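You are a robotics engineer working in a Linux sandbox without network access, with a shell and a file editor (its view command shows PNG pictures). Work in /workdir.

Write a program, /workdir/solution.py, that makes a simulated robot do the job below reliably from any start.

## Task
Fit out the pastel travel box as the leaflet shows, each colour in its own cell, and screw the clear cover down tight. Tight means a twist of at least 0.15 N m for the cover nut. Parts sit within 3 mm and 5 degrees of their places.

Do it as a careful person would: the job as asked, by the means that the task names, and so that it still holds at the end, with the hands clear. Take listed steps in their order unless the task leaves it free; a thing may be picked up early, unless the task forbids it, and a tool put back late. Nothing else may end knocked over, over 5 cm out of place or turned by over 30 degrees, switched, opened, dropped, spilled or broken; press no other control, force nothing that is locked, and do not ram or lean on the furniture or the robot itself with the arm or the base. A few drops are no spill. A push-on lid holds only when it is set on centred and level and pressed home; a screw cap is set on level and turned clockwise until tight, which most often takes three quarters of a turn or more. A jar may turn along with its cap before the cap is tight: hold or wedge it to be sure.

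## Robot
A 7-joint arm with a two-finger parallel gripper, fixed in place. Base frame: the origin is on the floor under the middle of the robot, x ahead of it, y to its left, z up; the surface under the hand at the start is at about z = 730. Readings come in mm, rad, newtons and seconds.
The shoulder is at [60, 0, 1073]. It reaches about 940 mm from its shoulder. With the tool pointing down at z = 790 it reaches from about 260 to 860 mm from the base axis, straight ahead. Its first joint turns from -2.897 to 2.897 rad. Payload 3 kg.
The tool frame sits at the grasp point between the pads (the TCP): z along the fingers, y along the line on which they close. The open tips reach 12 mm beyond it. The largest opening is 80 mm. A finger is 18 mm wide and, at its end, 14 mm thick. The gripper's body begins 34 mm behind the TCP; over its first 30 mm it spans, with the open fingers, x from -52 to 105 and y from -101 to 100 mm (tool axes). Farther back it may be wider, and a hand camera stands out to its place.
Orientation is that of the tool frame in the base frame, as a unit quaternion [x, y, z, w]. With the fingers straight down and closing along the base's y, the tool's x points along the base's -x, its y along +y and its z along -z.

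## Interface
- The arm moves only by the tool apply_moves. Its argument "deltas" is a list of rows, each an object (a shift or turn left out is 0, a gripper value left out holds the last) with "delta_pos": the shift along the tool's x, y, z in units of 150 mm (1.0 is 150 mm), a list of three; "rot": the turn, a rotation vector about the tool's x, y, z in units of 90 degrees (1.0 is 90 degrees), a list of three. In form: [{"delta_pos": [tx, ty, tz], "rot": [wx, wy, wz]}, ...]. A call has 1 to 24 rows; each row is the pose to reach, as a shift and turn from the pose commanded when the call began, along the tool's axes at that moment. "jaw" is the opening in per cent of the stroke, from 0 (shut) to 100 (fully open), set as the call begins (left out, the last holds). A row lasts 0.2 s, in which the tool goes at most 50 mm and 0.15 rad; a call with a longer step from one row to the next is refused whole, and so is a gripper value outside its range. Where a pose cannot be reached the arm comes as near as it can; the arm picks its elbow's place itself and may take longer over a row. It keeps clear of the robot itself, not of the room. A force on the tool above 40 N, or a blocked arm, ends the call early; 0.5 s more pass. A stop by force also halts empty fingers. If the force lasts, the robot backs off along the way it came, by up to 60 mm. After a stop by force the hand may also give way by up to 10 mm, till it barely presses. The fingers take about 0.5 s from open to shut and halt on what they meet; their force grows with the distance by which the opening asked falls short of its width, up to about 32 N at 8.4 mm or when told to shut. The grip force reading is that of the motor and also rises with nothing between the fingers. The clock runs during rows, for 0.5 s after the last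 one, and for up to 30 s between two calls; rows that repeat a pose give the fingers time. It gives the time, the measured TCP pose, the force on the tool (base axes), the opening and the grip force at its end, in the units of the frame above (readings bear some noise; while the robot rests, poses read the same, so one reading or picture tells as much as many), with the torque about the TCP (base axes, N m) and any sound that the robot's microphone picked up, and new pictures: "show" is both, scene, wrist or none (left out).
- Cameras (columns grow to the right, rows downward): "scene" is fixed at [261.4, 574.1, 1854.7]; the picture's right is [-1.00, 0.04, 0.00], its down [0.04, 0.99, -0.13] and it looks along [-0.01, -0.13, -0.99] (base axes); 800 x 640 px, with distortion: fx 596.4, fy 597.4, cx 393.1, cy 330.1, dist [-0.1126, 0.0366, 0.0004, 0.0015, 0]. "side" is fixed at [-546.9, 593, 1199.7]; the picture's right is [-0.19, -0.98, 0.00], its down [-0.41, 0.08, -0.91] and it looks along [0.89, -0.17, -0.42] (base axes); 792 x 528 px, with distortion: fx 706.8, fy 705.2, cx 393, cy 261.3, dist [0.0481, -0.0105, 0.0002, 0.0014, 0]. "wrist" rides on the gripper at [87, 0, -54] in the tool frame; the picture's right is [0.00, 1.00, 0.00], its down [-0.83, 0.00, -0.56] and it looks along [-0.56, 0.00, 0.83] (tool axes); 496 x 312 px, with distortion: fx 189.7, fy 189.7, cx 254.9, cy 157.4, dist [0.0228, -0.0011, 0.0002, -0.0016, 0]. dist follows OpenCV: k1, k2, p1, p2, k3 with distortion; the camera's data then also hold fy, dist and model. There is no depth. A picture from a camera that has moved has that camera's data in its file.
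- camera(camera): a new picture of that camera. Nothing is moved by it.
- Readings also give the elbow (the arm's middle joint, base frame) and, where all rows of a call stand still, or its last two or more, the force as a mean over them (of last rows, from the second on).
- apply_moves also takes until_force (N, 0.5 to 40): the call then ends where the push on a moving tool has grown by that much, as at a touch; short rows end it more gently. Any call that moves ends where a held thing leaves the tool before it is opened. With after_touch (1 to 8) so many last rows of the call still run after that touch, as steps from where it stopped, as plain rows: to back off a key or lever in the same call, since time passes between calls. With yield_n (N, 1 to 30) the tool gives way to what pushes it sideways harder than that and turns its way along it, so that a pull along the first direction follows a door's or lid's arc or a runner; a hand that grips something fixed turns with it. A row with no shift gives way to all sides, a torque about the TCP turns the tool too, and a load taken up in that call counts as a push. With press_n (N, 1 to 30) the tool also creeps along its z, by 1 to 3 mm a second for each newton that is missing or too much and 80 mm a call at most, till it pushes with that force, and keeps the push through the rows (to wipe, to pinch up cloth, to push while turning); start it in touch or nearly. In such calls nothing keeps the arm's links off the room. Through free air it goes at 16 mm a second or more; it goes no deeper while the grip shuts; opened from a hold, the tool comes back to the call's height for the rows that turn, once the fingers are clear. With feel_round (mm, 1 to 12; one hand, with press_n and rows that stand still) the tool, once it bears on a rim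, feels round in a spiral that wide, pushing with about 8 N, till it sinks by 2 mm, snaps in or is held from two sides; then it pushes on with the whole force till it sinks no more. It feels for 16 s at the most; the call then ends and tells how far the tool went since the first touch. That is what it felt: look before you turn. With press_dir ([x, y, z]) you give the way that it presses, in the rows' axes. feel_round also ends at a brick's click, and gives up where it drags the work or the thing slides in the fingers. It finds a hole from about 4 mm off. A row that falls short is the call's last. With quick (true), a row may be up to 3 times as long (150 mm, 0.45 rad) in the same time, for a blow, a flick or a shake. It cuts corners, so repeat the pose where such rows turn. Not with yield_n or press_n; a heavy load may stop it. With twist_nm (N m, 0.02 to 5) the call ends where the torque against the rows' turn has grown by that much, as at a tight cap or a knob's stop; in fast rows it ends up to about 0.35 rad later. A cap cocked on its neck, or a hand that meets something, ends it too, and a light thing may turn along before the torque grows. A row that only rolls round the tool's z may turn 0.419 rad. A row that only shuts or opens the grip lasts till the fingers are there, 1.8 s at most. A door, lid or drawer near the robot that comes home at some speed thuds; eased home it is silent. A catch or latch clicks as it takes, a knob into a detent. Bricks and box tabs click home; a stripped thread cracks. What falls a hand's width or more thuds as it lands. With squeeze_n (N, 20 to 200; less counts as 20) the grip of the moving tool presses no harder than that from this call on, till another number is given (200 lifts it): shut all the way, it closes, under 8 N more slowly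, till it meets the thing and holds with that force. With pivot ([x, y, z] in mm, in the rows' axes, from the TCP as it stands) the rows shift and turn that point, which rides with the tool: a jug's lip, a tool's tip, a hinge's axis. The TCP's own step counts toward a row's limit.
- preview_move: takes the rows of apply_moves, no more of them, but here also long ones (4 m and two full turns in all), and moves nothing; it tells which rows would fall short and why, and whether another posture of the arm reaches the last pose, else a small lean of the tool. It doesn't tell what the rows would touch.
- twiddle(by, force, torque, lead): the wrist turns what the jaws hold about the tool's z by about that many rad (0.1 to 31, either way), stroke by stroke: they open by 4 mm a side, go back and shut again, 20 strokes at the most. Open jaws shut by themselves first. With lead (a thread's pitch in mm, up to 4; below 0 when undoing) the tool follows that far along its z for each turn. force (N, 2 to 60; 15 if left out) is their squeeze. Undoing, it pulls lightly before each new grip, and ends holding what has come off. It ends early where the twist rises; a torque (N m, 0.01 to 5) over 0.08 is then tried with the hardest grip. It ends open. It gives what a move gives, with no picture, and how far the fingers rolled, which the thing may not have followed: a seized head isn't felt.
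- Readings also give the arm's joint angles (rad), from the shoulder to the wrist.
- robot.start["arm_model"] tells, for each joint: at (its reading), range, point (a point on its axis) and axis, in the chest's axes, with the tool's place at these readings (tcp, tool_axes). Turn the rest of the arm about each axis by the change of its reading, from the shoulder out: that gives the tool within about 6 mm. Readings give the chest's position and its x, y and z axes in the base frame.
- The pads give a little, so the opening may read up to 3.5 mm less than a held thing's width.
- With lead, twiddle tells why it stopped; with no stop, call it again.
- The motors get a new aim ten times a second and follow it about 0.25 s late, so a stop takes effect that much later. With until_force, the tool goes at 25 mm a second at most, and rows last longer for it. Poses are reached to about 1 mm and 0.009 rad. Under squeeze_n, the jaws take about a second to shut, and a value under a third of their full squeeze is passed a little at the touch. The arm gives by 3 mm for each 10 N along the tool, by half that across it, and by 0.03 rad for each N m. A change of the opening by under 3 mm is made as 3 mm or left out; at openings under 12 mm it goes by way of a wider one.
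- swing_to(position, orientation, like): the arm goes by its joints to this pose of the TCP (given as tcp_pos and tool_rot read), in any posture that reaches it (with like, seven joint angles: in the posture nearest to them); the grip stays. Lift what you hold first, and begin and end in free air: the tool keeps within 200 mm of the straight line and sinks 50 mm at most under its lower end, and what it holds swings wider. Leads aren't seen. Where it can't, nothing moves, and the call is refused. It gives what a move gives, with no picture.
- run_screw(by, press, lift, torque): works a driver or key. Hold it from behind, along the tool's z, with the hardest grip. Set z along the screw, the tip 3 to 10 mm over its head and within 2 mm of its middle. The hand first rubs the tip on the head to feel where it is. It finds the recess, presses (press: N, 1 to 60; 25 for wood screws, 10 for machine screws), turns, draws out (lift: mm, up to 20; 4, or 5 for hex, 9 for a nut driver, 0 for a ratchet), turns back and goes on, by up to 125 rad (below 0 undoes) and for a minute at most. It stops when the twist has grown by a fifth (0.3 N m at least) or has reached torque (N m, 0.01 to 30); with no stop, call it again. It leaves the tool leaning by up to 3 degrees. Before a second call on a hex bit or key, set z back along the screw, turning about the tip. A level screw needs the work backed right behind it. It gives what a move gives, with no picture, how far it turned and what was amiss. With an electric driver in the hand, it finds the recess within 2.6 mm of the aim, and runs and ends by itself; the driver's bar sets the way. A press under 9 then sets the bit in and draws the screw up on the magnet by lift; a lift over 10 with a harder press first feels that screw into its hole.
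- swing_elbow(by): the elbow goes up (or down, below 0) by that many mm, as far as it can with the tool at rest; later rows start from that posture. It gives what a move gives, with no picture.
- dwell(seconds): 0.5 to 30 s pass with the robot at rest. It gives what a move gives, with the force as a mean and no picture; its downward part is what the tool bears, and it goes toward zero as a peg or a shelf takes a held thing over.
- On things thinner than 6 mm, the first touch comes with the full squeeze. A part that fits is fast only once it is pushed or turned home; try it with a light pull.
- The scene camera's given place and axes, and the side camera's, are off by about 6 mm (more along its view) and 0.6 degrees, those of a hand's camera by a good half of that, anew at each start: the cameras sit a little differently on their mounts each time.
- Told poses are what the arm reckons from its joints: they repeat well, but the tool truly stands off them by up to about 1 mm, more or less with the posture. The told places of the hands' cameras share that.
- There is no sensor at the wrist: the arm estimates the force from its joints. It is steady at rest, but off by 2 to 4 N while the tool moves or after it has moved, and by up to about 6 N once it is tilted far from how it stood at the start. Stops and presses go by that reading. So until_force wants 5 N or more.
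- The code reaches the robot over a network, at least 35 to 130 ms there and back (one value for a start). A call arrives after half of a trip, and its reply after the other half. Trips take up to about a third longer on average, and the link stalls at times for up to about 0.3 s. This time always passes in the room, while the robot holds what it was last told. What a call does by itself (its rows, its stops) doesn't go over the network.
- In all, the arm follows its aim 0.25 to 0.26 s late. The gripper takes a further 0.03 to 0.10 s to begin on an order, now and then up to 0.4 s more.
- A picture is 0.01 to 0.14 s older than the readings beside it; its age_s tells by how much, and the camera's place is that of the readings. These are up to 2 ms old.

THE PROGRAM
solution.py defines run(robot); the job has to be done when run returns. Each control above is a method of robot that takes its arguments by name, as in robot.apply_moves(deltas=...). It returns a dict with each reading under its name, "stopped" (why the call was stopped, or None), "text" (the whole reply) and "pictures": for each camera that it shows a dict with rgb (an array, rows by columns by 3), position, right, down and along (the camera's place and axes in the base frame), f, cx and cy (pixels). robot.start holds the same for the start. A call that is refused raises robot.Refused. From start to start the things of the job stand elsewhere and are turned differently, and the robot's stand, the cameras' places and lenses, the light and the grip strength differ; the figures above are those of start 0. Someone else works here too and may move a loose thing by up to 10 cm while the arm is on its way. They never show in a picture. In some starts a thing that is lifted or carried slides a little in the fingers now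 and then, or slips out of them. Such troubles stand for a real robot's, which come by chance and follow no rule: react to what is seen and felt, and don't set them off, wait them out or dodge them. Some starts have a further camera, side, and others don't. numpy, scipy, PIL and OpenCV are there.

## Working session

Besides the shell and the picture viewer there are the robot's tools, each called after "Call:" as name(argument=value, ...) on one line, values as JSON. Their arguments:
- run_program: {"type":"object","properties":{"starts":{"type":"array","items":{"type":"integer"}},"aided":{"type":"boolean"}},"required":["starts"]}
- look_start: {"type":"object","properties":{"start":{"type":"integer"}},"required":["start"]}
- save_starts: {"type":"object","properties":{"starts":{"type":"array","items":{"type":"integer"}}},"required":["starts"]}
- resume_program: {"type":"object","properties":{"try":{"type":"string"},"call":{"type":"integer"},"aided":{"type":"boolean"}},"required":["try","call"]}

Start 0 reads:
time_s: 0.0
tcp_pos: [254.9, 451.5, 1059.2]
tool_rot: [-0.001, 1.0, 0.001, 0.0]
ft_force: [0.0, 0.0, 0.0]
moment: [0.0, 0.0, 0.0]
width: 80.2
gripper_force: 0.1
joint angles: [1.159, -0.152, 0.005, 2.276, 0.0, 1.016, 1.161]
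elbow: [73.1, 31.1, 1398.0]
chest position: [-0.1, -0.1, 1073.1]
chest axes: [[1.0, 0.0, 0.0], [0.0, 1.0, 0.0], [0.0, 0.0, 1.0]]
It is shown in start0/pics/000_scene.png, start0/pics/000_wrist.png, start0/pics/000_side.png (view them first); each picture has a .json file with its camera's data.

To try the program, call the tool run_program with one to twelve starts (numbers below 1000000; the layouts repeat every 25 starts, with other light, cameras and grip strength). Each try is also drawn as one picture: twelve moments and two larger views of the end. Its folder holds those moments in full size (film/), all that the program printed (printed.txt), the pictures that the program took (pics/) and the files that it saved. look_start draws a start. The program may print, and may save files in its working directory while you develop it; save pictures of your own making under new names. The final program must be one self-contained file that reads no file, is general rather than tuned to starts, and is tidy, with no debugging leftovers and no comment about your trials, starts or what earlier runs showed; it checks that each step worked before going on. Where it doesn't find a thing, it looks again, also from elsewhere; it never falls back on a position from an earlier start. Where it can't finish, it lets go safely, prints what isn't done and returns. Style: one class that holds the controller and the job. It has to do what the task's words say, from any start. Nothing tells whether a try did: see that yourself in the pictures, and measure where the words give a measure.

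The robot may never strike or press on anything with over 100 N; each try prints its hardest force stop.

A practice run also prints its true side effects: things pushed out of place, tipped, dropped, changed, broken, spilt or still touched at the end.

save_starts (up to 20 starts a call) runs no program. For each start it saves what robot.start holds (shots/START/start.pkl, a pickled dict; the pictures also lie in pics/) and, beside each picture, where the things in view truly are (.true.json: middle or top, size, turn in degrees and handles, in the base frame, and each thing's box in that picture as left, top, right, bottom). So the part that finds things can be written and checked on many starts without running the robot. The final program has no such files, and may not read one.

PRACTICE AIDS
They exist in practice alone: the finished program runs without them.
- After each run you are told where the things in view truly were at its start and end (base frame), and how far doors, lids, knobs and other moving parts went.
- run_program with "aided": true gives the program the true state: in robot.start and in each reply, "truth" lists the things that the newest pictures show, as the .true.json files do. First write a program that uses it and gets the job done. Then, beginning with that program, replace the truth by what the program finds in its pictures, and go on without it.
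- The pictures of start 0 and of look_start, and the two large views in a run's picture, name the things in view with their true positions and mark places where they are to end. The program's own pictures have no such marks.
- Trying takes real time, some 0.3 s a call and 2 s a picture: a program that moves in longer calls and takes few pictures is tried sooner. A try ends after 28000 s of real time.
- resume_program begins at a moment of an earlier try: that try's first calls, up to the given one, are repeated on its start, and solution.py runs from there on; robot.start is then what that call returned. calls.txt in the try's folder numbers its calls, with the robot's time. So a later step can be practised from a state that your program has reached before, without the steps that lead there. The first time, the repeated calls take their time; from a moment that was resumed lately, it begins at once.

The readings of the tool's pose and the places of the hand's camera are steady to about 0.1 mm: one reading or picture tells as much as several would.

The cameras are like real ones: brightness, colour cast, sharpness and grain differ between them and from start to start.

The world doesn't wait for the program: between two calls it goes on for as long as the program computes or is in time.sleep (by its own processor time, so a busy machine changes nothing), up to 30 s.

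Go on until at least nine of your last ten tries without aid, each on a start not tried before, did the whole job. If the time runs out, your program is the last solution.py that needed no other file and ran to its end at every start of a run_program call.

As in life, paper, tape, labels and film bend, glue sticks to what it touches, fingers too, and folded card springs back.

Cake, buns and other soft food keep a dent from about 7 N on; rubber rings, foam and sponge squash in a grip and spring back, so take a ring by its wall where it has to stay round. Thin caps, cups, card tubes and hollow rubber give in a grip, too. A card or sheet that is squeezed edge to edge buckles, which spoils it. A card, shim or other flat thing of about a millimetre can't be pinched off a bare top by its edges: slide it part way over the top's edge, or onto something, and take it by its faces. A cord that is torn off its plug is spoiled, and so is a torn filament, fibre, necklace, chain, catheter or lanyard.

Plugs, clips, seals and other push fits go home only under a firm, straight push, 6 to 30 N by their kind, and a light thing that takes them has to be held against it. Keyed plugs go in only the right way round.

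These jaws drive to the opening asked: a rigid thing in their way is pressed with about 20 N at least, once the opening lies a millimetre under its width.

```bash
cd /workdir; ls -laR . | head -50; cat start0/pics/*.json; nproc; free -g; python3 -V
```

```text
.:
total 16
drwxr-xr-x  4 agent agent 4096 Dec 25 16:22 .
drwxr-xr-x 22 root  root  4096 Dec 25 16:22 ..
drwxr-xr-x  2 agent agent 4096 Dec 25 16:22 pics
drwxr-xr-x  3 agent agent 4096 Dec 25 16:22 start0

./pics:
total 8
drwxr-xr-x 2 agent agent 4096 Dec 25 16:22 .
drwxr-xr-x 4 agent agent 4096 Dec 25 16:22 ..

./start0:
total 12
drwxr-xr-x 3 agent agent 4096 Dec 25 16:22 .
drwxr-xr-x 4 agent agent 4096 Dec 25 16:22 ..
drwxr-xr-x 2 agent agent 4096 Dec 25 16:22 pics

./start0/pics:
total 1448
drwxr-xr-x 2 agent agent   4096 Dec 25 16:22 .
drwxr-xr-x 3 agent agent   4096 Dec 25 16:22 ..
-rw-r--r-- 1 agent agent    272 Jan  1  1970 000_scene.json
-rw-r--r-- 1 agent agent 648676 Jan  1  1970 000_scene.png
-rw-r--r-- 1 agent agent    275 Jan  1  1970 000_side.json
-rw-r--r-- 1 agent agent 586376 Jan  1  1970 000_side.png
-rw-r--r-- 1 agent agent    270 Jan  1  1970 000_wrist.json
-rw-r--r-- 1 agent agent 218729 Jan  1  1970 000_wrist.png
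{"position": [261.4, 574.1, 1854.7], "right": [-0.9991, 0.043, 0.0], "down": [0.0426, 0.991, -0.1271], "along": [-0.0055, -0.1269, -0.9919], "f": 596.4, "cx": 393.1, "cy": 330.1, "fy": 597.4, "dist": [-0.1126, 0.0366, 0.0004, 0.0015, 0], "model": "radial", "age_s": 0.085}{"position": [-546.9, 593.0, 1199.7], "right": [-0.1856, -0.9826, 0.0], "down": [-0.409, 0.0773, -0.9093], "along": [0.8935, -0.1688, -0.4162], "f": 706.8, "cx": 393.0, "cy": 261.3, "fy": 705.2, "dist": [0.0481, -0.0105, 0.0002, 0.0014, 0], "model": "radial", "age_s": 0.095}{"position": [167.6, 451.1, 1113.3], "right": [-0.0008, 1.0, 0.003], "down": [0.8265, -0.0011, 0.563], "along": [0.563, 0.0029, -0.8265], "f": 189.7, "cx": 254.9, "cy": 157.4, "fy": 189.7, "dist": [0.0228, -0.0011, 0.0002, -0.0016, 0], "model": "radial", "age_s": 0.064}2
               total        used        free      shared  buff/cache   available
Mem:               3           0           3           0           0           3
Swap:              0           0           0
Python 3.13.15
```

View /workdir/start0/pics/000_scene.png

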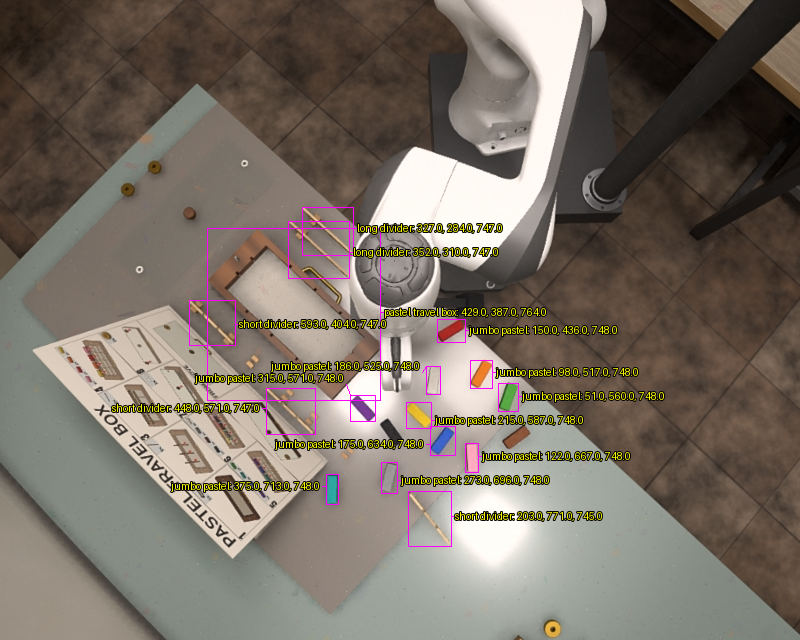

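View /workdir/start0/pics/000_wrist.png

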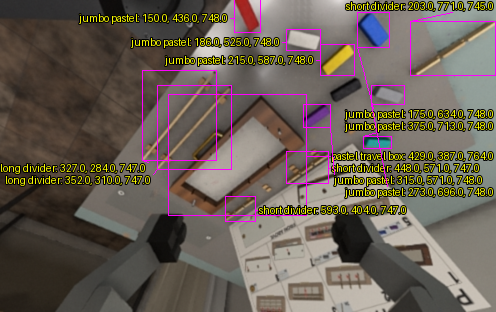

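View /workdir/start0/pics/000_side.png

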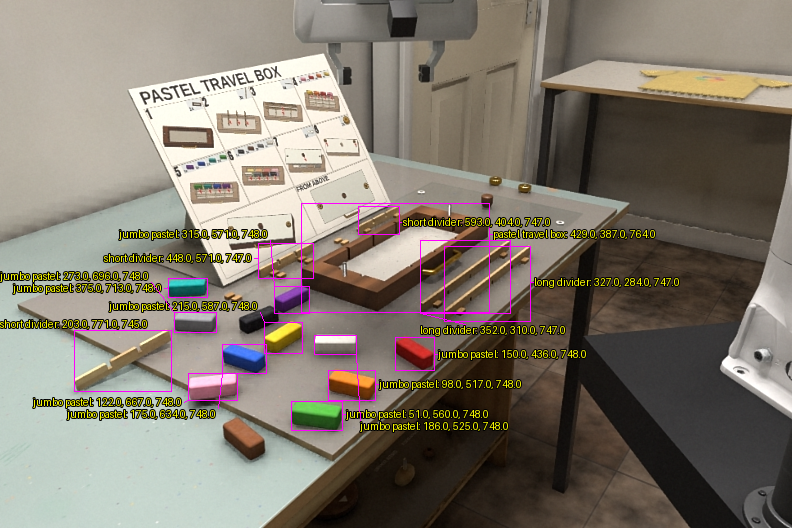

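Call:
save_starts(starts=[0,1,2,3,4,5,6,7,8,9,10,11,12,13,14,15,16,17,18,19])

```text
shots/0: start.pkl, pics/000_scene.true.json, pics/000_wrist.true.json, pics/000_side.true.json
shots/1: start.pkl, pics/000_scene.true.json, pics/000_wrist.true.json, pics/000_side.true.json
shots/2: start.pkl, pics/000_scene.true.json, pics/000_wrist.true.json, pics/000_side.true.json
shots/3: start.pkl, pics/000_scene.true.json, pics/000_wrist.true.json, pics/000_side.true.json
shots/4: start.pkl, pics/000_scene.true.json, pics/000_wrist.true.json, pics/000_side.true.json
shots/5: start.pkl, pics/000_scene.true.json, pics/000_wrist.true.json, pics/000_side.true.json
shots/6: start.pkl, pics/000_scene.true.json, pics/000_wrist.true.json, pics/000_side.true.json
shots/7: start.pkl, pics/000_scene.true.json, pics/000_wrist.true.json, pics/000_side.true.json
shots/8: start.pkl, pics/000_scene.true.json, pics/000_wrist.true.json, pics/000_side.true.json
shots/9: start.pkl, pics/000_scene.true.json, pics/000_wrist.true.json, pics/000_side.true.json
shots/10: start.pkl, pics/000_scene.true.json, pics/000_wrist.true.json, pics/000_side.true.json
shots/11: start.pkl, pics/000_scene.true.json, pics/000_wrist.true.json, pics/000_side.true.json
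shots/12: start.pkl, pics/000_scene.true.json, pics/000_wrist.true.json, pics/000_side.true.json
shots/13: start.pkl, pics/000_scene.true.json, pics/000_wrist.true.json, pics/000_side.true.json
shots/14: start.pkl, pics/000_scene.true.json, pics/000_wrist.true.json, pics/000_side.true.json
shots/15: start.pkl, pics/000_scene.true.json, pics/000_wrist.true.json, pics/000_side.true.json
shots/16: start.pkl, pics/000_scene.true.json, pics/000_wrist.true.json, pics/000_side.true.json
shots/17: start.pkl, pics/000_scene.true.json, pics/000_wrist.true.json, pics/000_side.true.json
shots/18: start.pkl, pics/000_scene.true.json, pics/000_wrist.true.json, pics/000_side.true.json
shots/19: start.pkl, pics/000_scene.true.json, pics/000_wrist.true.json, pics/000_side.true.json
```

Call:
save_starts(starts=[20,21,22,23,24,25,26,27,28,29,30,31,32,33,34,35,36,37,38,39])

```text
shots/20: start.pkl, pics/000_scene.true.json, pics/000_wrist.true.json, pics/000_side.true.json
shots/21: start.pkl, pics/000_scene.true.json, pics/000_wrist.true.json, pics/000_side.true.json
shots/22: start.pkl, pics/000_scene.true.json, pics/000_wrist.true.json, pics/000_side.true.json
shots/23: start.pkl, pics/000_scene.true.json, pics/000_wrist.true.json, pics/000_side.true.json
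shots/24: start.pkl, pics/000_scene.true.json, pics/000_wrist.true.json, pics/000_side.true.json
shots/25: start.pkl, pics/000_scene.true.json, pics/000_wrist.true.json, pics/000_side.true.json
shots/26: start.pkl, pics/000_scene.true.json, pics/000_wrist.true.json, pics/000_side.true.json
shots/27: start.pkl, pics/000_scene.true.json, pics/000_wrist.true.json, pics/000_side.true.json
shots/28: start.pkl, pics/000_scene.true.json, pics/000_wrist.true.json, pics/000_side.true.json
shots/29: start.pkl, pics/000_scene.true.json, pics/000_wrist.true.json, pics/000_side.true.json
shots/30: start.pkl, pics/000_scene.true.json, pics/000_wrist.true.json, pics/000_side.true.json
shots/31: start.pkl, pics/000_scene.true.json, pics/000_wrist.true.json, pics/000_side.true.json
shots/32: start.pkl, pics/000_scene.true.json, pics/000_wrist.true.json, pics/000_side.true.json
shots/33: start.pkl, pics/000_scene.true.json, pics/000_wrist.true.json, pics/000_side.true.json
shots/34: start.pkl, pics/000_scene.true.json, pics/000_wrist.true.json, pics/000_side.true.json
shots/35: start.pkl, pics/000_scene.true.json, pics/000_wrist.true.json, pics/000_side.true.json
shots/36: start.pkl, pics/000_scene.true.json, pics/000_wrist.true.json, pics/000_side.true.json
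shots/37: start.pkl, pics/000_scene.true.json, pics/000_wrist.true.json, pics/000_side.true.json
shots/38: start.pkl, pics/000_scene.true.json, pics/000_wrist.true.json, pics/000_side.true.json
shots/39: start.pkl, pics/000_scene.true.json, pics/000_wrist.true.json, pics/000_side.true.json
```

```bash
cd /workdir; ls -la shots/0 shots/0/pics; cat shots/0/pics/000_scene.true.json; echo; python3 -c "
import pickle
s=pickle.load(open('shots/0/start.pkl','rb'))
for k,v in s.items():
    if k=='pictures':
        for c,d in v.items(): print(c,{a:(b if a!='rgb' else b.shape) for a,b in d.items()})
    else: print(k,v)
"; pip list 2>/dev/null
```

```text
shots/0:
total 3196
drwxr-xr-x  3 agent agent    4096 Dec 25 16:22 .
drwxr-xr-x 42 agent agent    4096 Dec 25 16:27 ..
drwxr-xr-x  2 agent agent    4096 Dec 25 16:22 pics
-rw-r--r--  1 agent agent 3258156 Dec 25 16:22 start.pkl

shots/0/pics:
total 1448
drwxr-xr-x 2 agent agent   4096 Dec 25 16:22 .
drwxr-xr-x 3 agent agent   4096 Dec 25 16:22 ..
-rw-r--r-- 1 agent agent    272 Jan  1  1970 000_scene.json
-rw-r--r-- 1 agent agent 651265 Jan  1  1970 000_scene.png
-rw-r--r-- 1 agent agent   2769 Jan  1  1970 000_scene.true.json
-rw-r--r-- 1 agent agent    275 Jan  1  1970 000_side.json
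-rw-r--r-- 1 agent agent 586826 Jan  1  1970 000_side.png
-rw-r--r-- 1 agent agent   2768 Jan  1  1970 000_side.true.json
-rw-r--r-- 1 agent agent    270 Jan  1  1970 000_wrist.json
-rw-r--r-- 1 agent agent 202298 Jan  1  1970 000_wrist.png
-rw-r--r-- 1 agent agent   2668 Jan  1  1970 000_wrist.true.json
{"time_s": 0.0, "things": [{"name": "pastel travel box", "centre": [429.0, 387.0, 764.0], "size": [320.0, 154.0, 50.0], "yaw": -45.0, "tilt": 0, "foot_top_z": [739.0, 788.0], "box": [207, 228, 380, 400]}, {"name": "short divider", "centre": [203.0, 771.0, 745.0], "size": [118.0, 4.0, 16.0], "yaw": 126.0, "tilt": 8, "foot_top_z": [730.0, 761.0], "box": [408, 491, 451, 546]}, {"name": "short divider", "centre": [448.0, 571.0, 747.0], "size": [118.0, 4.0, 16.0], "yaw": -45.0, "tilt": 0, "foot_top_z": [739.0, 755.0], "box": [266, 388, 315, 434]}, {"name": "short divider", "centre": [593.0, 404.0, 747.0], "size": [118.0, 4.0, 16.0], "yaw": -45.0, "tilt": 0, "foot_top_z": [739.0, 755.0], "box": [189, 300, 235, 345]}, {"name": "long divider", "centre": [327.0, 284.0, 747.0], "size": [260.0, 4.0, 16.0], "yaw": -45.0, "tilt": 0, "foot_top_z": [739.0, 755.0], "box": [302, 207, 353, 255]}, {"name": "long divider", "centre": [352.0, 310.0, 747.0], "size": [260.0, 4.0, 16.0], "yaw": -45.0, "tilt": 0, "foot_top_z": [739.0, 755.0], "box": [288, 221, 349, 278]}, {"name": "jumbo pastel", "centre": [215.0, 587.0, 748.0], "size": [50.0, 19.0, 19.0], "yaw": -46.0, "tilt": 0, "foot_top_z": [739.0, 758.0], "box": [406, 402, 431, 428]}, {"name": "jumbo pastel", "centre": [98.0, 517.0, 748.0], "size": [50.0, 19.0, 19.0], "yaw": 58.0, "tilt": 0, "foot_top_z": [739.0, 758.0], "box": [470, 360, 492, 388]}, {"name": "jumbo pastel", "centre": [150.0, 436.0, 748.0], "size": [50.0, 19.0, 19.0], "yaw":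 30.0, "tilt": 0, "foot_top_z": [739.0, 758.0], "box": [437, 319, 465, 342]}, {"name": "jumbo pastel", "centre": [122.0, 667.0, 748.0], "size": [50.0, 19.0, 19.0], "yaw": -89.0, "tilt": 0, "foot_top_z": [739.0, 758.0], "box": [465, 443, 478, 472]}, {"name": "jumbo pastel", "centre": [51.0, 560.0, 748.0], "size": [50.0, 19.0, 19.0], "yaw": 67.0, "tilt": 0, "foot_top_z": [739.0, 758.0], "box": [498, 383, 518, 411]}, {"name": "jumbo pastel", "centre": [375.0, 713.0, 748.0], "size": [50.0, 19.0, 19.0], "yaw": -93.0, "tilt": 0, "foot_top_z": [739.0, 758.0], "box": [326, 474, 338, 504]}, {"name": "jumbo pastel", "centre": [175.0, 634.0, 748.0], "size": [50.0, 19.0, 19.0], "yaw": 51.0, "tilt": 0, "foot_top_z": [739.0, 758.0], "box": [430, 426, 455, 455]}, {"name": "jumbo pastel", "centre": [315.0, 571.0, 748.0], "size": [50.0, 19.0, 19.0], "yaw": -49.0, "tilt": 0, "foot_top_z": [739.0, 758.0], "box": [350, 395, 375, 421]}, {"name": "jumbo pastel", "centre": [186.0, 525.0, 748.0], "size": [50.0, 19.0, 19.0], "yaw": -101.0, "tilt": 0, "foot_top_z": [739.0, 758.0], "box": [426, 366, 440, 394]}, {"name": "jumbo pastel", "centre": [273.0, 696.0, 748.0], "size": [50.0, 19.0, 19.0], "yaw": -106.0, "tilt": 0, "foot_top_z": [739.0, 758.0], "box": [381, 462, 397, 493]}]}
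stopped None
text time_s: 0.0
tcp_pos: [254.9, 451.5, 1059.2]
tool_rot: [-0.001, 1.0, 0.001, 0.0]
ft_force: [0.0, 0.0, 0.0]
moment: [0.0, 0.0, 0.0]
width: 80.2
gripper_force: 0.1
joint angles: [1.159, -0.152, 0.005, 2.276, 0.0, 1.016, 1.161]
elbow: [73.1, 31.1, 1398.0]
chest position: [-0.1, -0.1, 1073.1]
chest axes: [[1.0, 0.0, 0.0], [0.0, 1.0, 0.0], [0.0, 0.0, 1.0]]
time_s 0.0
tcp_pos [254.9, 451.5, 1059.2]
tool_rot [-0.001, 1.0, 0.001, 0.0]
ft_force [0.0, 0.0, 0.0]
moment [0.0, 0.0, 0.0]
width 80.2
gripper_force 0.1
joint angles [1.159, -0.152, 0.005, 2.276, 0.0, 1.016, 1.161]
elbow [73.1, 31.1, 1398.0]
chest position [-0.1, -0.1, 1073.1]
chest axes [[1.0, 0.0, 0.0], [0.0, 1.0, 0.0], [0.0, 0.0, 1.0]]
scene {'position': array([ 261.4,  574.1, 1854.7]), 'right': array([-0.9991,  0.043 ,  0.    ]), 'down': array([ 0.0426,  0.991 , -0.1271]), 'along': array([-0.0055, -0.1269, -0.9919]), 'f': 596.4, 'cx': 393.1, 'cy': 330.1, 'fy': 597.4, 'dist': array([-0.1126,  0.0366,  0.0004,  0.0015,  0.    ]), 'model': 'radial', 'age_s': 0.085, 'rgb': (640, 800, 3)}
wrist {'position': array([ 167.6,  451.1, 1113.3]), 'right': array([-8.e-04,  1.e+00,  3.e-03]), 'down': array([ 0.8265, -0.0011,  0.563 ]), 'along': array([ 0.563 ,  0.0029, -0.8265]), 'f': 189.7, 'cx': 254.9, 'cy': 157.4, 'fy': 189.7, 'dist': array([ 0.0228, -0.0011,  0.0002, -0.0016,  0.    ]), 'model': 'radial', 'age_s': 0.064, 'rgb': (312, 496, 3)}
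side {'position': array([-546.9,  593. , 1199.7]), 'right': array([-0.1856, -0.9826,  0.    ]), 'down': array([-0.409 ,  0.0773, -0.9093]), 'along': array([ 0.8935, -0.1688, -0.4162]), 'f': 706.8, 'cx': 393.0, 'cy': 261.3, 'fy': 705.2, 'dist': array([ 0.0481, -0.0105,  0.0002,  0.0014,  0.    ]), 'model': 'radial', 'age_s': 0.095, 'rgb': (528, 792, 3)}
arm_model {'at': [1.1589, -0.15219, 0.00454, 2.27643, 0.0007, 1.01631, 1.16082], 'range': [[-2.86234, 2.86234], [-1.72788, 1.72788], [-2.86234, 2.86234], [0.10472, 3.03687], [-2.86234, 2.86234], [-0.57596, 3.12414], [-3.64774, 2.07694]], 'point': [[60.0, 0.0, 0.0], [60.0, 0.0, 0.0], [40.8, -43.9, 312.3], [73.1, 31.0, 324.9], [219.8, 370.7, 193.2], [219.8, 370.7, 193.2], [254.8, 451.6, 86.3]], 'axis': [[0.0, 0.0, 1.0], [-0.9164, 0.4004, 0.0], [-0.0607, -0.139, 0.9884], [-0.9181, 0.3963, -0.0007], [0.3374, 0.781, -0.5256], [-0.918, 0.3966, 0.0], [0.0004, 0.0009, -1.0]], 'slides': [False, False, False, False, False, False, False], 'tcp': [254.8, 451.6, -13.7], 'tool_axes': [[-1.0, -0.0021, -0.0004], [-0.0021, 1.0, 0.0009], [0.0004, 0.0009, -1.0]]}
```

```bash
cd /workdir; python3 -c "
import pickle, numpy as np, cv2
from PIL import Image
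import scipy; print(scipy.__version__, cv2.__version__, np.__version__)
s=pickle.load(open('shots/0/start.pkl','rb'))
im=Image.fromarray(s['pictures']['side']['rgb'])
im.crop((110,40,420,300)).resize((1550,1300),Image.LANCZOS).save('/tmp/a.png')
im=Image.fromarray(s['pictures']['scene']['rgb'])
im.crop((20,100,560,600)).resize((1620,1500),Image.LANCZOS).save('/tmp/b.png')
im=Image.fromarray(s['pictures']['side']['rgb'])
im.crop((220,160,620,360)).resize((1600,800),Image.LANCZOS).save('/tmp/c.png')
"
```

```text
1.16.1 4.12.0 2.3.5
```

View /tmp/a.png

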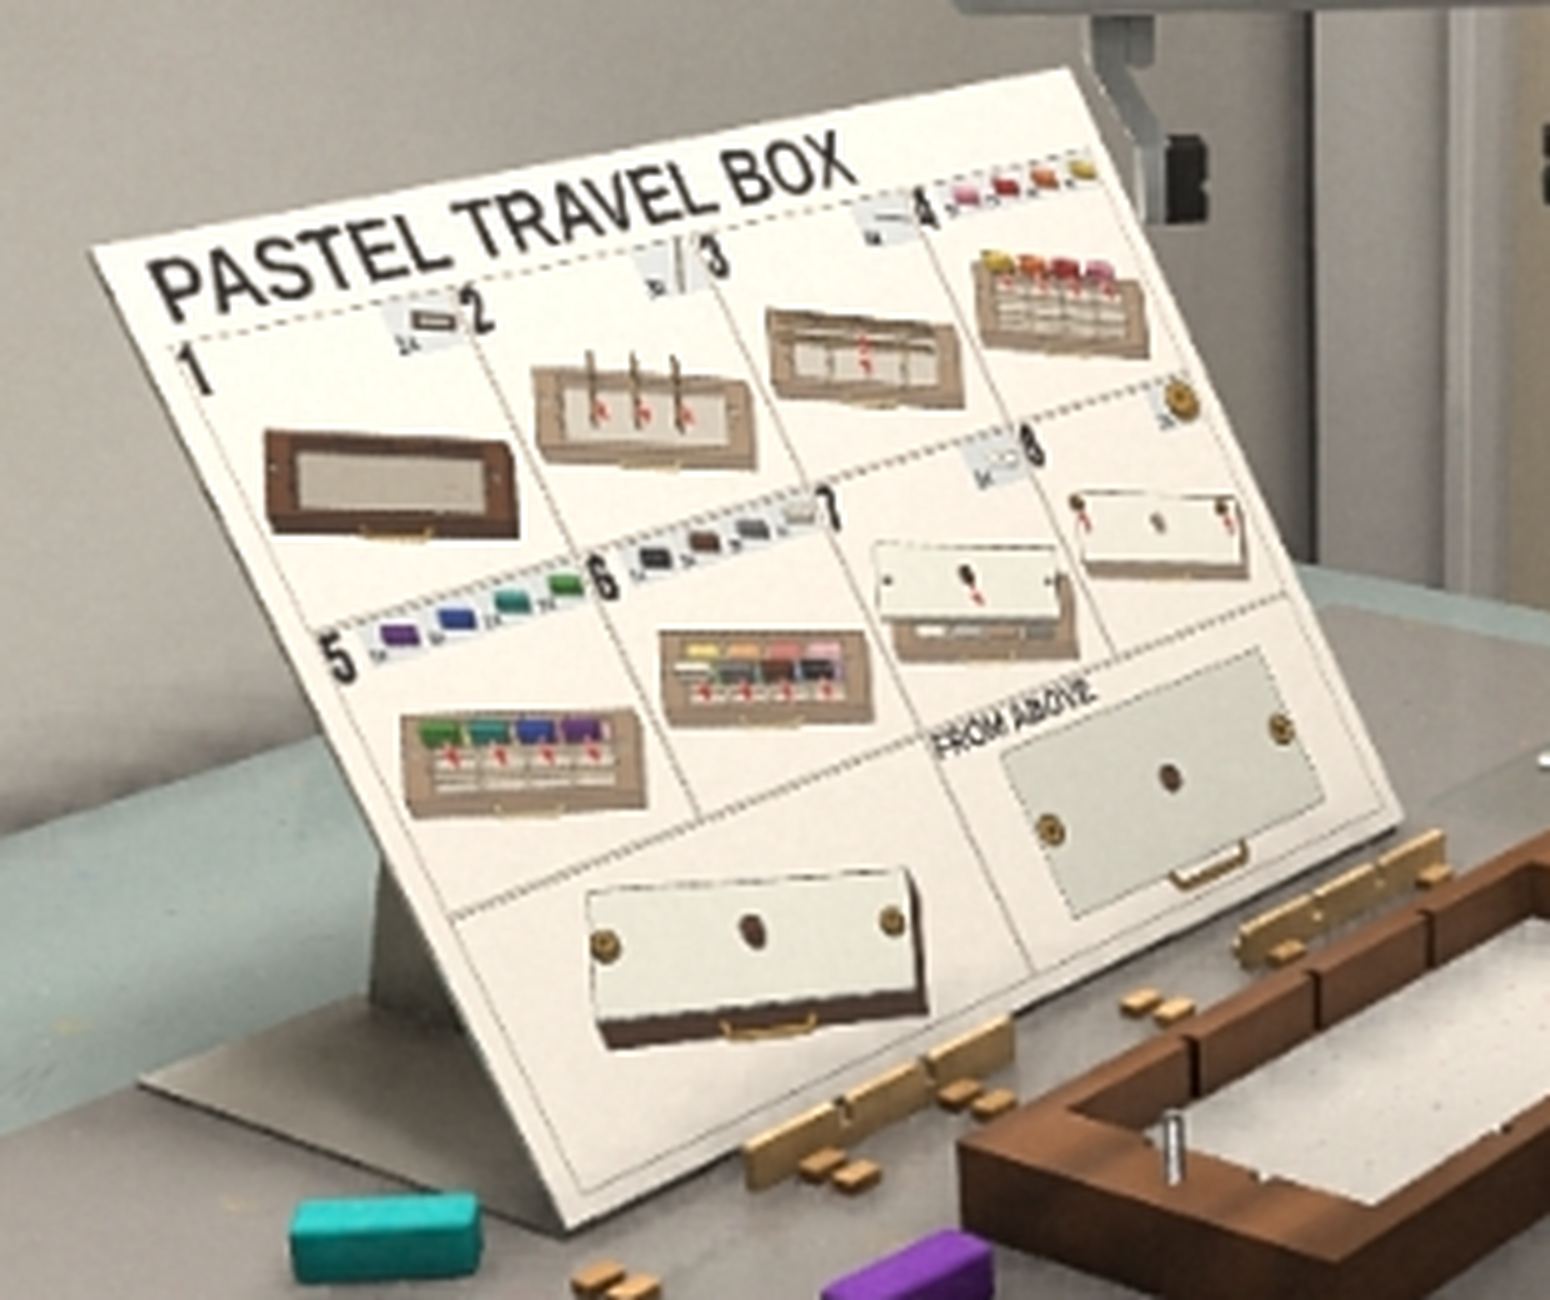

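View /tmp/b.png

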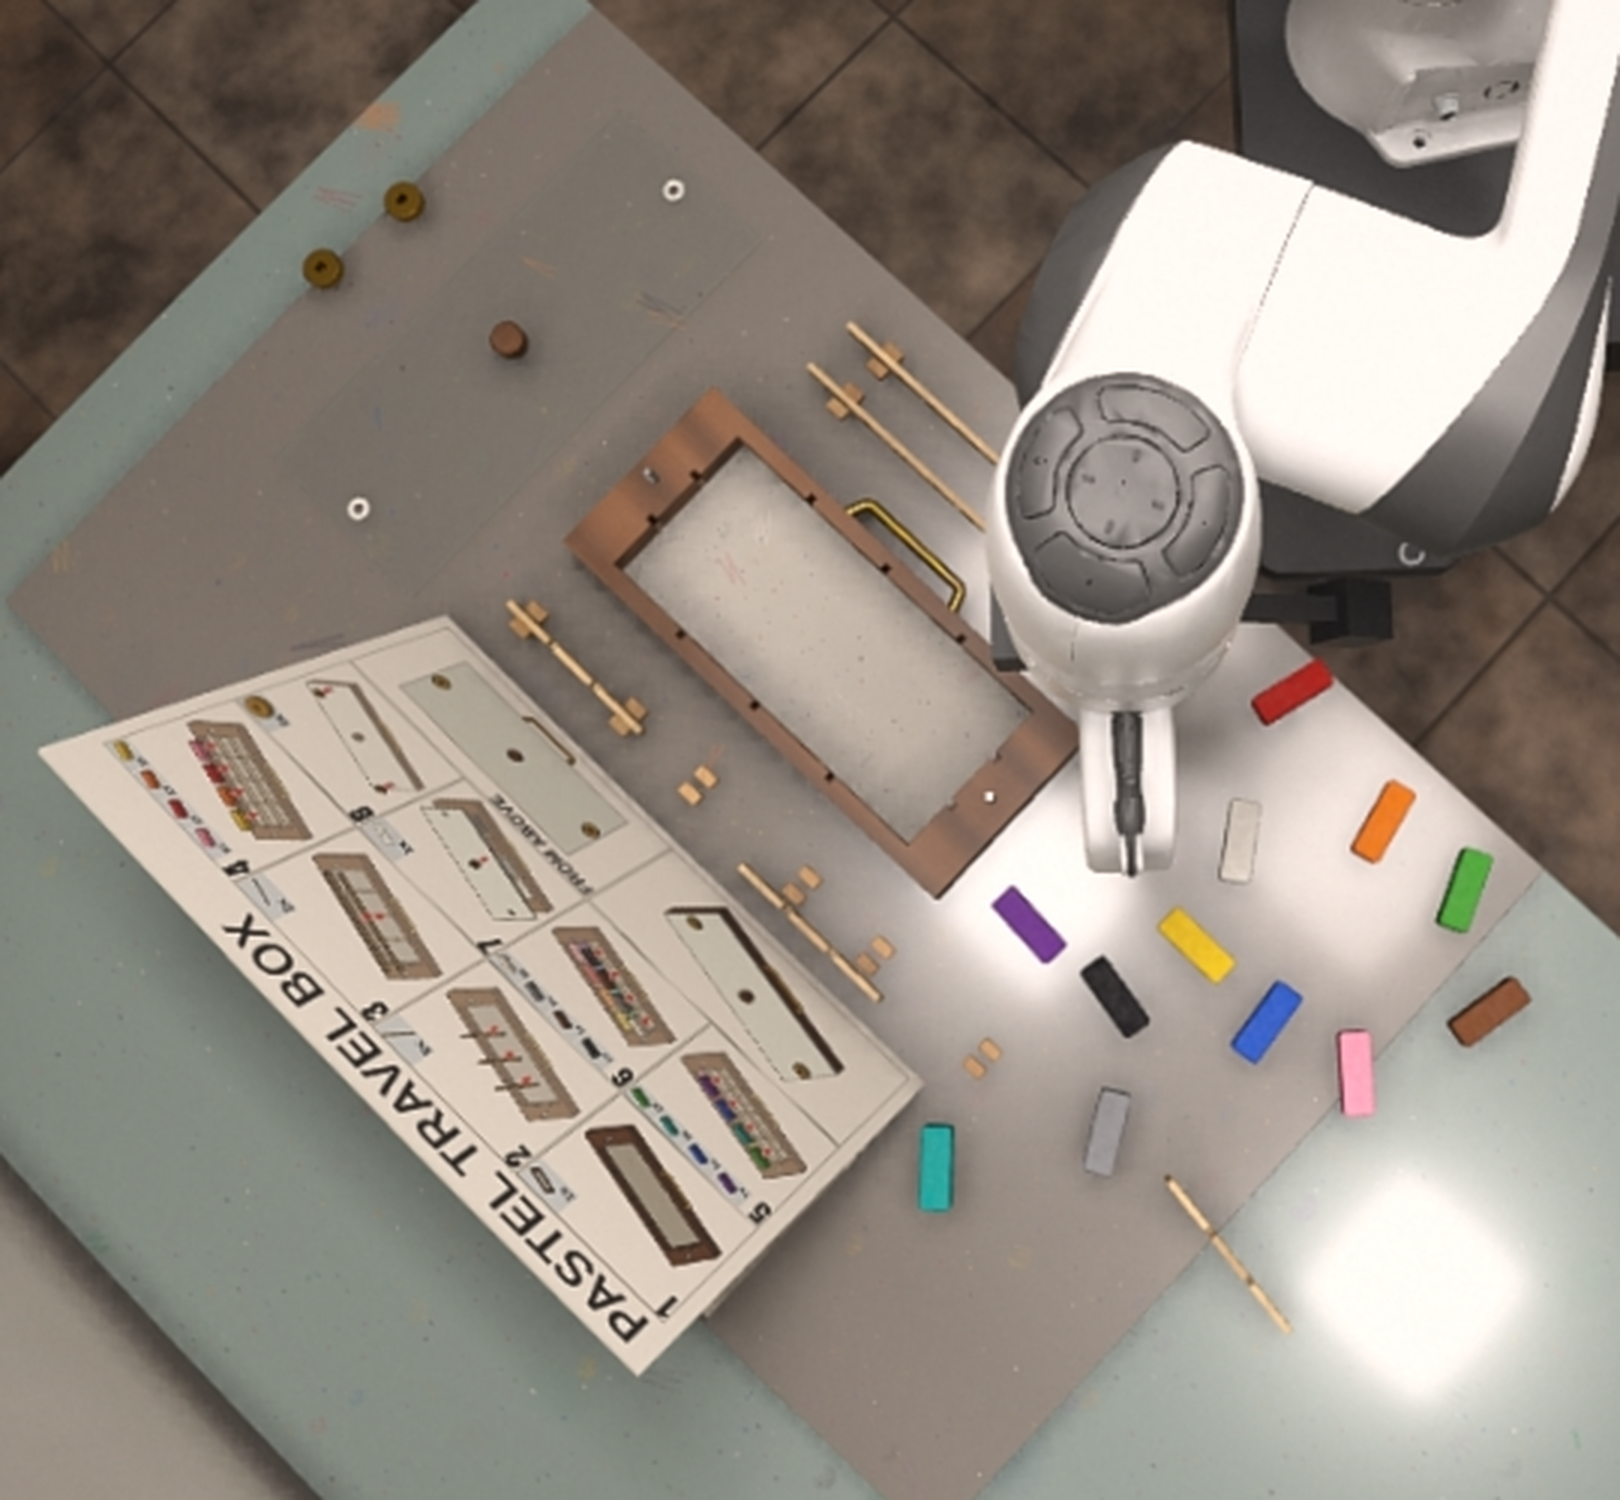

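View /tmp/c.png

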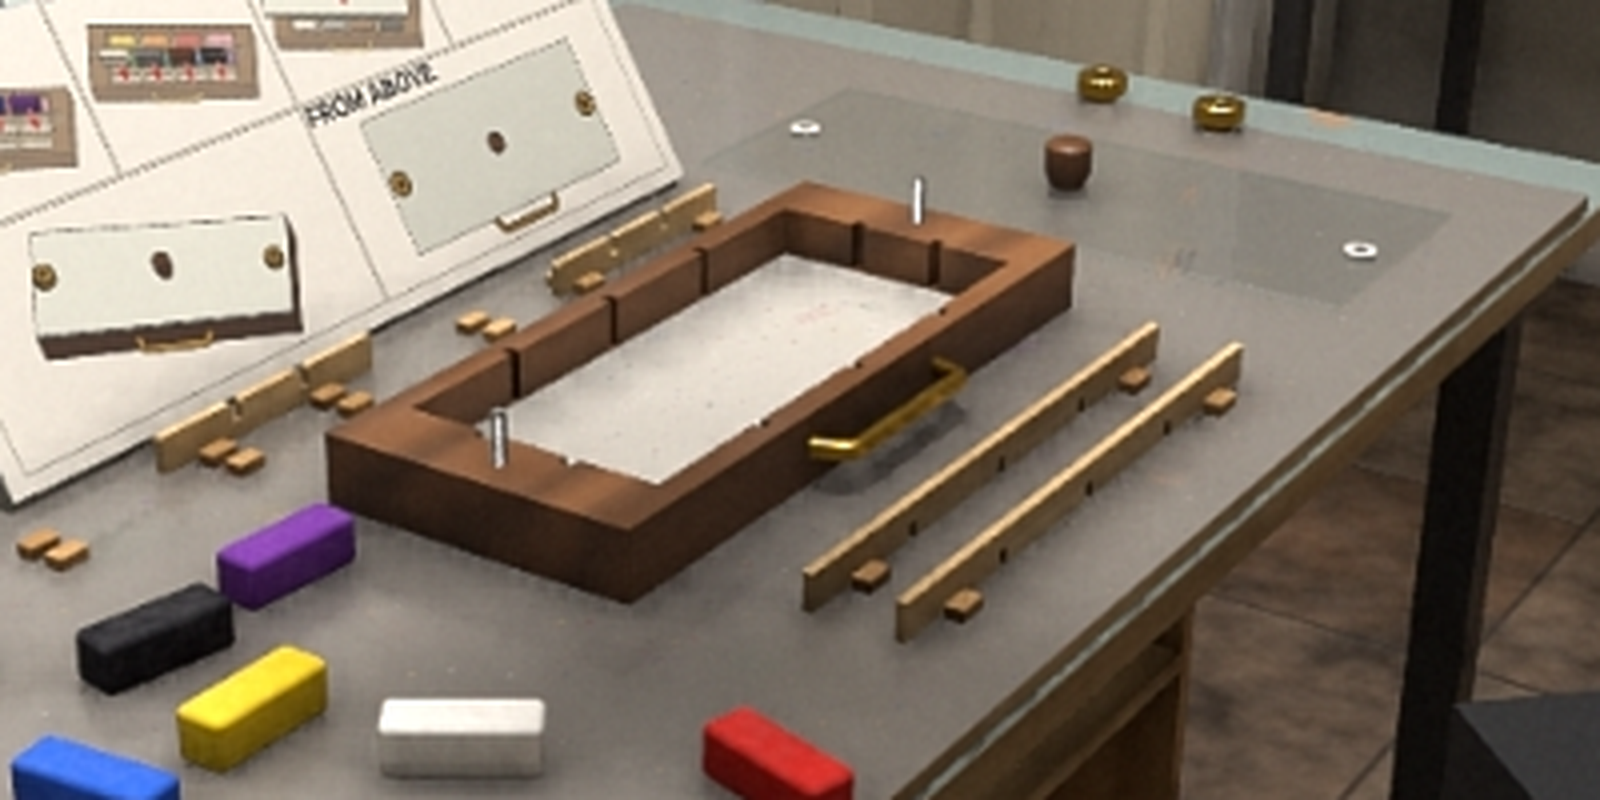

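```bash
cd /workdir; cat > /tmp/mont.py <<'E'
import pickle, numpy as np, cv2, sys
from PIL import Image
def load(i): return pickle.load(open(f'/workdir/shots/{i}/start.pkl','rb'))
for g in range(5):
    ims=[]
    for i in range(g*6,g*6+6):
        s=load(i); im=s['pictures']['scene']['rgb'].copy()
        im=cv2.resize(im,(800,640)); cv2.putText(im,str(i),(10,30),0,1,(255,255,0),2); ims.append(im)
    m=np.vstack([np.hstack(ims[:3]),np.hstack(ims[3:])])
    Image.fromarray(m).save(f'/tmp/m{g}.png')
import json
for i in range(40):
    s=load(i); p=s['pictures']
    t=json.load(open(f'/workdir/shots/{i}/pics/000_scene.true.json'))['things']
    b=[x for x in t if 'box' in x['name']]
    print(i,s['tcp_pos'],s['tool_rot'],[(k,v['rgb'].shape[:2],v['f']) for k,v in p.items()],p['scene']['position'],b and (b[0]['centre'],b[0]['yaw'],b[0]['size']),s['chest position'])
E
python3 /tmp/mont.py
```

```text
0 [254.9, 451.5, 1059.2] [-0.001, 1.0, 0.001, 0.0] [('scene', (640, 800), 596.4), ('wrist', (312, 496), 189.7), ('side', (528, 792), 706.8)] [ 261.4  574.1 1854.7] ([429.0, 387.0, 764.0], -45.0, [320.0, 154.0, 50.0]) [-0.1, -0.1, 1073.1]
1 [461.1, 242.4, 985.6] [0.001, 1.0, -0.001, -0.001] [('scene', (640, 800), 781.6), ('wrist', (312, 496), 189.7), ('side', (528, 792), 678.0)] [ -54.8   81.1 2204.1] ([429.0, 387.0, 764.0], -45.0, [320.0, 154.0, 50.0]) [-0.0, 0.0, 1073.0]
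2 [405.2, 367.4, 1058.6] [0.0, 1.0, 0.0, 0.0] [('scene', (640, 800), 781.6), ('wrist', (312, 496), 189.7), ('side', (528, 792), 706.8)] [ 402.   675.6 2196.6] ([436.0, 391.0, 764.0], -44.0, [320.0, 154.0, 50.0]) [-0.0, -0.1, 1073.0]
3 [280.7, 466.4, 1041.1] [0.0, 1.0, 0.0, 0.0] [('scene', (640, 800), 586.8), ('wrist', (312, 496), 189.7), ('side', (528, 792), 679.0)] [ 287.8  578.3 1842.5] ([429.0, 387.0, 764.0], -45.0, [320.0, 154.0, 50.0]) [-0.1, 0.1, 1072.8]
4 [496.6, 19.3, 1073.1] [-0.001, 1.0, 0.001, 0.0] [('scene', (640, 800), 587.1), ('wrist', (312, 496), 189.7), ('side', (528, 792), 706.8)] [ 125.1 -303.6 1814.3] ([493.0, -323.0, 764.0], -135.0, [320.0, 154.0, 50.0]) [0.0, -0.1, 1073.1]
5 [364.5, 320.3, 1063.0] [0.0, 1.0, 0.001, 0.0] [('scene', (640, 800), 606.1), ('wrist', (312, 496), 189.7), ('side', (528, 792), 706.8)] [ 574.7  220.8 1883.7] ([590.0, 63.0, 764.0], -89.0, [320.0, 154.0, 50.0]) [-0.0, 0.1, 1072.9]
6 [420.5, 368.8, 991.2] [0.0, 1.0, 0.0, -0.001] [('scene', (640, 800), 717.2), ('wrist', (312, 496), 189.7), ('side', (528, 792), 677.4)] [ 218.6 -160.1 1822.7] ([598.0, 24.0, 764.0], -89.0, [320.0, 154.0, 50.0]) [-0.1, -0.0, 1073.1]
7 [281.6, 472.6, 1056.8] [0.0, 1.0, 0.0, 0.0] [('scene', (640, 800), 781.6), ('wrist', (312, 496), 189.7), ('side', (528, 792), 706.8)] [ 411.6  843.2 2151.6] ([415.0, 360.0, 764.0], -45.0, [320.0, 154.0, 50.0]) [0.1, 0.1, 1073.0]
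8 [93.0, 483.1, 1071.4] [0.0, 1.0, 0.0, 0.0] [('scene', (640, 800), 638.1), ('wrist', (312, 496), 189.7), ('side', (528, 792), 651.6)] [ 387.4   18.7 1810.6] ([419.0, 422.0, 764.0], -44.0, [320.0, 154.0, 50.0]) [-0.0, 0.0, 1073.0]
9 [383.5, 205.2, 1059.3] [0.0, 1.0, 0.0, 0.0] [('scene', (640, 800), 554.6), ('wrist', (312, 496), 189.7), ('side', (528, 792), 634.8)] [  35.2  437.8 1842.4] ([442.0, 446.0, 764.0], -45.0, [320.0, 154.0, 50.0]) [-0.0, 0.0, 1073.2]
10 [377.2, -167.9, 1041.3] [0.001, 1.0, 0.001, -0.001] [('scene', (640, 800), 632.7), ('wrist', (312, 496), 189.7), ('side', (528, 792), 706.8)] [ 448.1  204.9 1911. ] ([577.0, 70.0, 764.0], -90.0, [320.0, 154.0, 50.0]) [-0.0, 0.0, 1073.2]
11 [407.1, 384.2, 987.0] [0.0, 1.0, 0.0, -0.001] [('scene', (640, 800), 766.5), ('wrist', (312, 496), 189.7), ('side', (528, 792), 652.9)] [ 304.8 -104.4 1880.5] ([594.0, 15.0, 764.0], -89.0, [320.0, 154.0, 50.0]) [0.0, 0.1, 1073.0]
12 [492.2, 69.8, 991.0] [0.0, 1.0, 0.0, 0.0] [('scene', (640, 800), 781.6), ('wrist', (312, 496), 189.7), ('side', (528, 792), 684.4)] [ -20.6  251.5 2176.7] ([465.0, 422.0, 764.0], -45.0, [320.0, 154.0, 50.0]) [-0.0, 0.1, 1073.0]
13 [434.7, 200.5, 1045.5] [0.002, 1.0, 0.002, 0.0] [('scene', (640, 800), 659.2), ('wrist', (312, 496), 189.7), ('side', (528, 792), 706.8)] [ 286.6  450.6 1892.4] ([538.0, 472.0, 764.0], -44.0, [320.0, 154.0, 50.0]) [0.1, 0.0, 1073.0]
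14 [123.2, 502.8, 998.9] [-0.001, 1.0, 0.0, 0.0] [('scene', (640, 800), 614.1), ('wrist', (312, 496), 189.7), ('side', (528, 792), 684.5)] [ 449.   642.3 1839.5] ([359.0, 458.0, 764.0], -45.0, [320.0, 154.0, 50.0]) [-0.0, 0.0, 1073.0]
15 [429.3, 158.0, 1062.7] [0.0, 1.0, 0.0, 0.0] [('scene', (640, 800), 781.6), ('wrist', (312, 496), 189.7), ('side', (528, 792), 637.6)] [ -87.4   40.4 2164.5] ([465.0, 352.0, 764.0], -45.0, [320.0, 154.0, 50.0]) [0.2, 0.0, 1073.0]
16 [436.5, 36.9, 1072.2] [0.0, 1.0, 0.0, 0.0] [('scene', (640, 800), 568.5), ('wrist', (312, 496), 189.7), ('side', (528, 792), 688.0)] [ 714.8   81.1 1880.5] ([579.0, 18.0, 764.0], -90.0, [320.0, 154.0, 50.0]) [-0.1, -0.1, 1073.1]
17 [333.4, 449.4, 1088.4] [0.0, 1.0, 0.0, 0.0] [('scene', (640, 800), 737.8), ('wrist', (312, 496), 189.7), ('side', (528, 792), 706.8)] [ 532.4  496.6 2289.5] ([535.0, 422.0, 764.0], -45.0, [320.0, 154.0, 50.0]) [-0.0, 0.1, 1072.9]
18 [400.1, 232.4, 1034.0] [-0.001, 1.0, 0.0, 0.0] [('scene', (640, 800), 598.1), ('wrist', (312, 496), 189.7), ('side', (528, 792), 706.8)] [ 675.1  152.7 1888. ] ([543.0, -72.0, 764.0], -90.0, [320.0, 154.0, 50.0]) [0.0, -0.0, 1073.2]
19 [479.8, -72.2, 1015.3] [0.0, 1.0, 0.0, 0.0] [('scene', (640, 800), 781.6), ('wrist', (312, 496), 189.7), ('side', (528, 792), 706.8)] [ 117.3   -3.8 2175.6] ([577.0, 120.0, 764.0], -90.0, [320.0, 154.0, 50.0]) [0.1, 0.1, 1072.9]
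20 [374.7, 239.0, 1068.3] [-0.001, 1.0, 0.0, 0.0] [('scene', (640, 800), 781.6), ('wrist', (312, 496), 189.7), ('side', (528, 792), 706.8)] [  -4.1  204.3 2150.9] ([499.0, 362.0, 764.0], -48.0, [320.0, 154.0, 50.0]) [-0.0, -0.1, 1072.8]
21 [431.6, 288.5, 1068.3] [0.0, 1.0, 0.0, 0.0] [('scene', (640, 800), 781.6), ('wrist', (312, 496), 189.7), ('side', (528, 792), 665.5)] [ -93.6  308.4 2162.5] ([500.0, 387.0, 764.0], -45.0, [320.0, 154.0, 50.0]) [0.1, 0.0, 1072.9]
22 [34.9, 503.4, 1074.2] [0.0, 1.0, 0.0, -0.001] [('scene', (640, 800), 675.1), ('wrist', (312, 496), 189.7), ('side', (528, 792), 706.8)] [ 288.8  195.7 1886.6] ([480.0, 414.0, 764.0], -45.0, [320.0, 154.0, 50.0]) [0.0, -0.1, 1073.1]
23 [346.8, 439.1, 1047.2] [0.0, 1.0, 0.0, 0.0] [('scene', (640, 800), 781.6), ('wrist', (312, 496), 189.7), ('side', (528, 792), 706.8)] [ 344.1  592.4 2208.2] ([507.0, 389.0, 764.0], -44.0, [320.0, 154.0, 50.0]) [-0.1, 0.1, 1073.0]
24 [247.6, 419.6, 1061.3] [0.0, 1.0, 0.0, 0.0] [('scene', (640, 800), 781.6), ('wrist', (312, 496), 189.7), ('side', (528, 792), 706.8)] [ 349.9  690.9 2190.7] ([424.0, 350.0, 764.0], -43.0, [320.0, 154.0, 50.0]) [-0.1, 0.1, 1073.0]
25 [-58.7, 467.7, 1019.2] [0.001, 1.0, 0.0, 0.0] [('scene', (640, 800), 661.0), ('wrist', (312, 496), 189.7), ('side', (528, 792), 681.8)] [ 216.7  161.4 1858.5] ([429.0, 387.0, 764.0], -45.0, [320.0, 154.0, 50.0]) [-0.0, 0.1, 1072.9]
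26 [385.2, 295.5, 1085.7] [0.0, 1.0, 0.0, 0.001] [('scene', (640, 800), 619.7), ('wrist', (312, 496), 189.7), ('side', (528, 792), 670.7)] [ 333.   608.1 1896.1] ([429.0, 387.0, 764.0], -45.0, [320.0, 154.0, 50.0]) [0.1, -0.1, 1072.9]
27 [454.0, 52.1, 1009.6] [0.0, 1.0, 0.0, 0.0] [('scene', (640, 800), 750.6), ('wrist', (312, 496), 189.7), ('side', (528, 792), 706.8)] [ 218.7  179.5 1868. ] ([436.0, 391.0, 764.0], -44.0, [320.0, 154.0, 50.0]) [-0.1, 0.1, 1072.9]
28 [428.4, 227.7, 994.8] [0.0, 1.0, 0.0, 0.0] [('scene', (640, 800), 781.6), ('wrist', (312, 496), 189.7), ('side', (528, 792), 658.3)] [ 194.9  -20.9 2161.5] ([429.0, 387.0, 764.0], -45.0, [320.0, 154.0, 50.0]) [-0.1, 0.1, 1073.0]
29 [429.8, 54.4, 1065.1] [0.001, 1.0, 0.0, 0.0] [('scene', (640, 800), 781.6), ('wrist', (312, 496), 189.7), ('side', (528, 792), 635.6)] [ 455.8  280.1 2145.6] ([493.0, -323.0, 764.0], -135.0, [320.0, 154.0, 50.0]) [-0.1, -0.0, 1073.2]
30 [484.0, 35.6, 1028.1] [0.0, 1.0, 0.0, 0.0] [('scene', (640, 800), 781.6), ('wrist', (312, 496), 189.7), ('side', (528, 792), 591.1)] [  84.3  269.  2170.8] ([590.0, 63.0, 764.0], -89.0, [320.0, 154.0, 50.0]) [-0.0, 0.1, 1072.9]
31 [265.4, 449.4, 996.5] [0.002, 1.0, 0.0, 0.0] [('scene', (640, 800), 659.2), ('wrist', (312, 496), 189.7), ('side', (528, 792), 701.2)] [ 154.6  151.2 1834.5] ([598.0, 24.0, 764.0], -89.0, [320.0, 154.0, 50.0]) [-0.1, -0.0, 1073.1]
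32 [395.4, 395.9, 1005.6] [0.0, 1.0, -0.001, -0.001] [('scene', (640, 800), 678.7), ('wrist', (312, 496), 189.7), ('side', (528, 792), 662.3)] [ 407.8  728.6 1819.9] ([415.0, 360.0, 764.0], -45.0, [320.0, 154.0, 50.0]) [-0.1, 0.1, 1072.9]
33 [391.9, 124.5, 1079.6] [0.0, 1.0, 0.001, 0.002] [('scene', (640, 800), 669.4), ('wrist', (312, 496), 189.7), ('side', (528, 792), 630.0)] [ 360.9   77.8 1832.7] ([419.0, 422.0, 764.0], -44.0, [320.0, 154.0, 50.0]) [-0.1, 0.1, 1073.0]
34 [422.6, 271.7, 1019.0] [0.0, 1.0, 0.0, 0.0] [('scene', (640, 800), 641.0), ('wrist', (312, 496), 189.7), ('side', (528, 792), 706.8)] [ 171.8  305.9 1872.4] ([442.0, 446.0, 764.0], -45.0, [320.0, 154.0, 50.0]) [-0.0, 0.1, 1072.9]
35 [409.2, -20.3, 1067.9] [0.0, 1.0, 0.0, 0.0] [('scene', (640, 800), 781.6), ('wrist', (312, 496), 189.7), ('side', (528, 792), 706.8)] [ -71.2  202.2 2151. ] ([577.0, 70.0, 764.0], -90.0, [320.0, 154.0, 50.0]) [0.1, -0.0, 1072.9]
36 [430.3, 56.0, 1064.5] [-0.001, 1.0, -0.001, 0.001] [('scene', (640, 800), 536.7), ('wrist', (312, 496), 189.7), ('side', (528, 792), 594.0)] [ 247.1  318.7 1839.1] ([594.0, 15.0, 764.0], -89.0, [320.0, 154.0, 50.0]) [0.2, -0.2, 1073.2]
37 [435.0, 44.2, 1039.9] [0.0, 1.0, 0.0, 0.0] [('scene', (640, 800), 693.2), ('wrist', (312, 496), 189.7), ('side', (528, 792), 695.1)] [ 169.   297.7 1868.4] ([465.0, 422.0, 764.0], -45.0, [320.0, 154.0, 50.0]) [0.0, 0.0, 1072.9]
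38 [508.4, 191.3, 1074.9] [0.002, 1.0, 0.0, 0.0] [('scene', (640, 800), 781.6), ('wrist', (312, 496), 189.7), ('side', (528, 792), 706.8)] [ 150.   -29.3 2138.5] ([538.0, 472.0, 764.0], -44.0, [320.0, 154.0, 50.0]) [-0.1, -0.2, 1073.0]
39 [106.2, 404.5, 1068.7] [0.0, 1.0, 0.001, 0.0] [('scene', (640, 800), 650.9), ('wrist', (312, 496), 189.7), ('side', (528, 792), 601.3)] [ 458.1  592.5 1847.9] ([359.0, 458.0, 764.0], -45.0, [320.0, 154.0, 50.0]) [0.0, -0.1, 1073.0]
```

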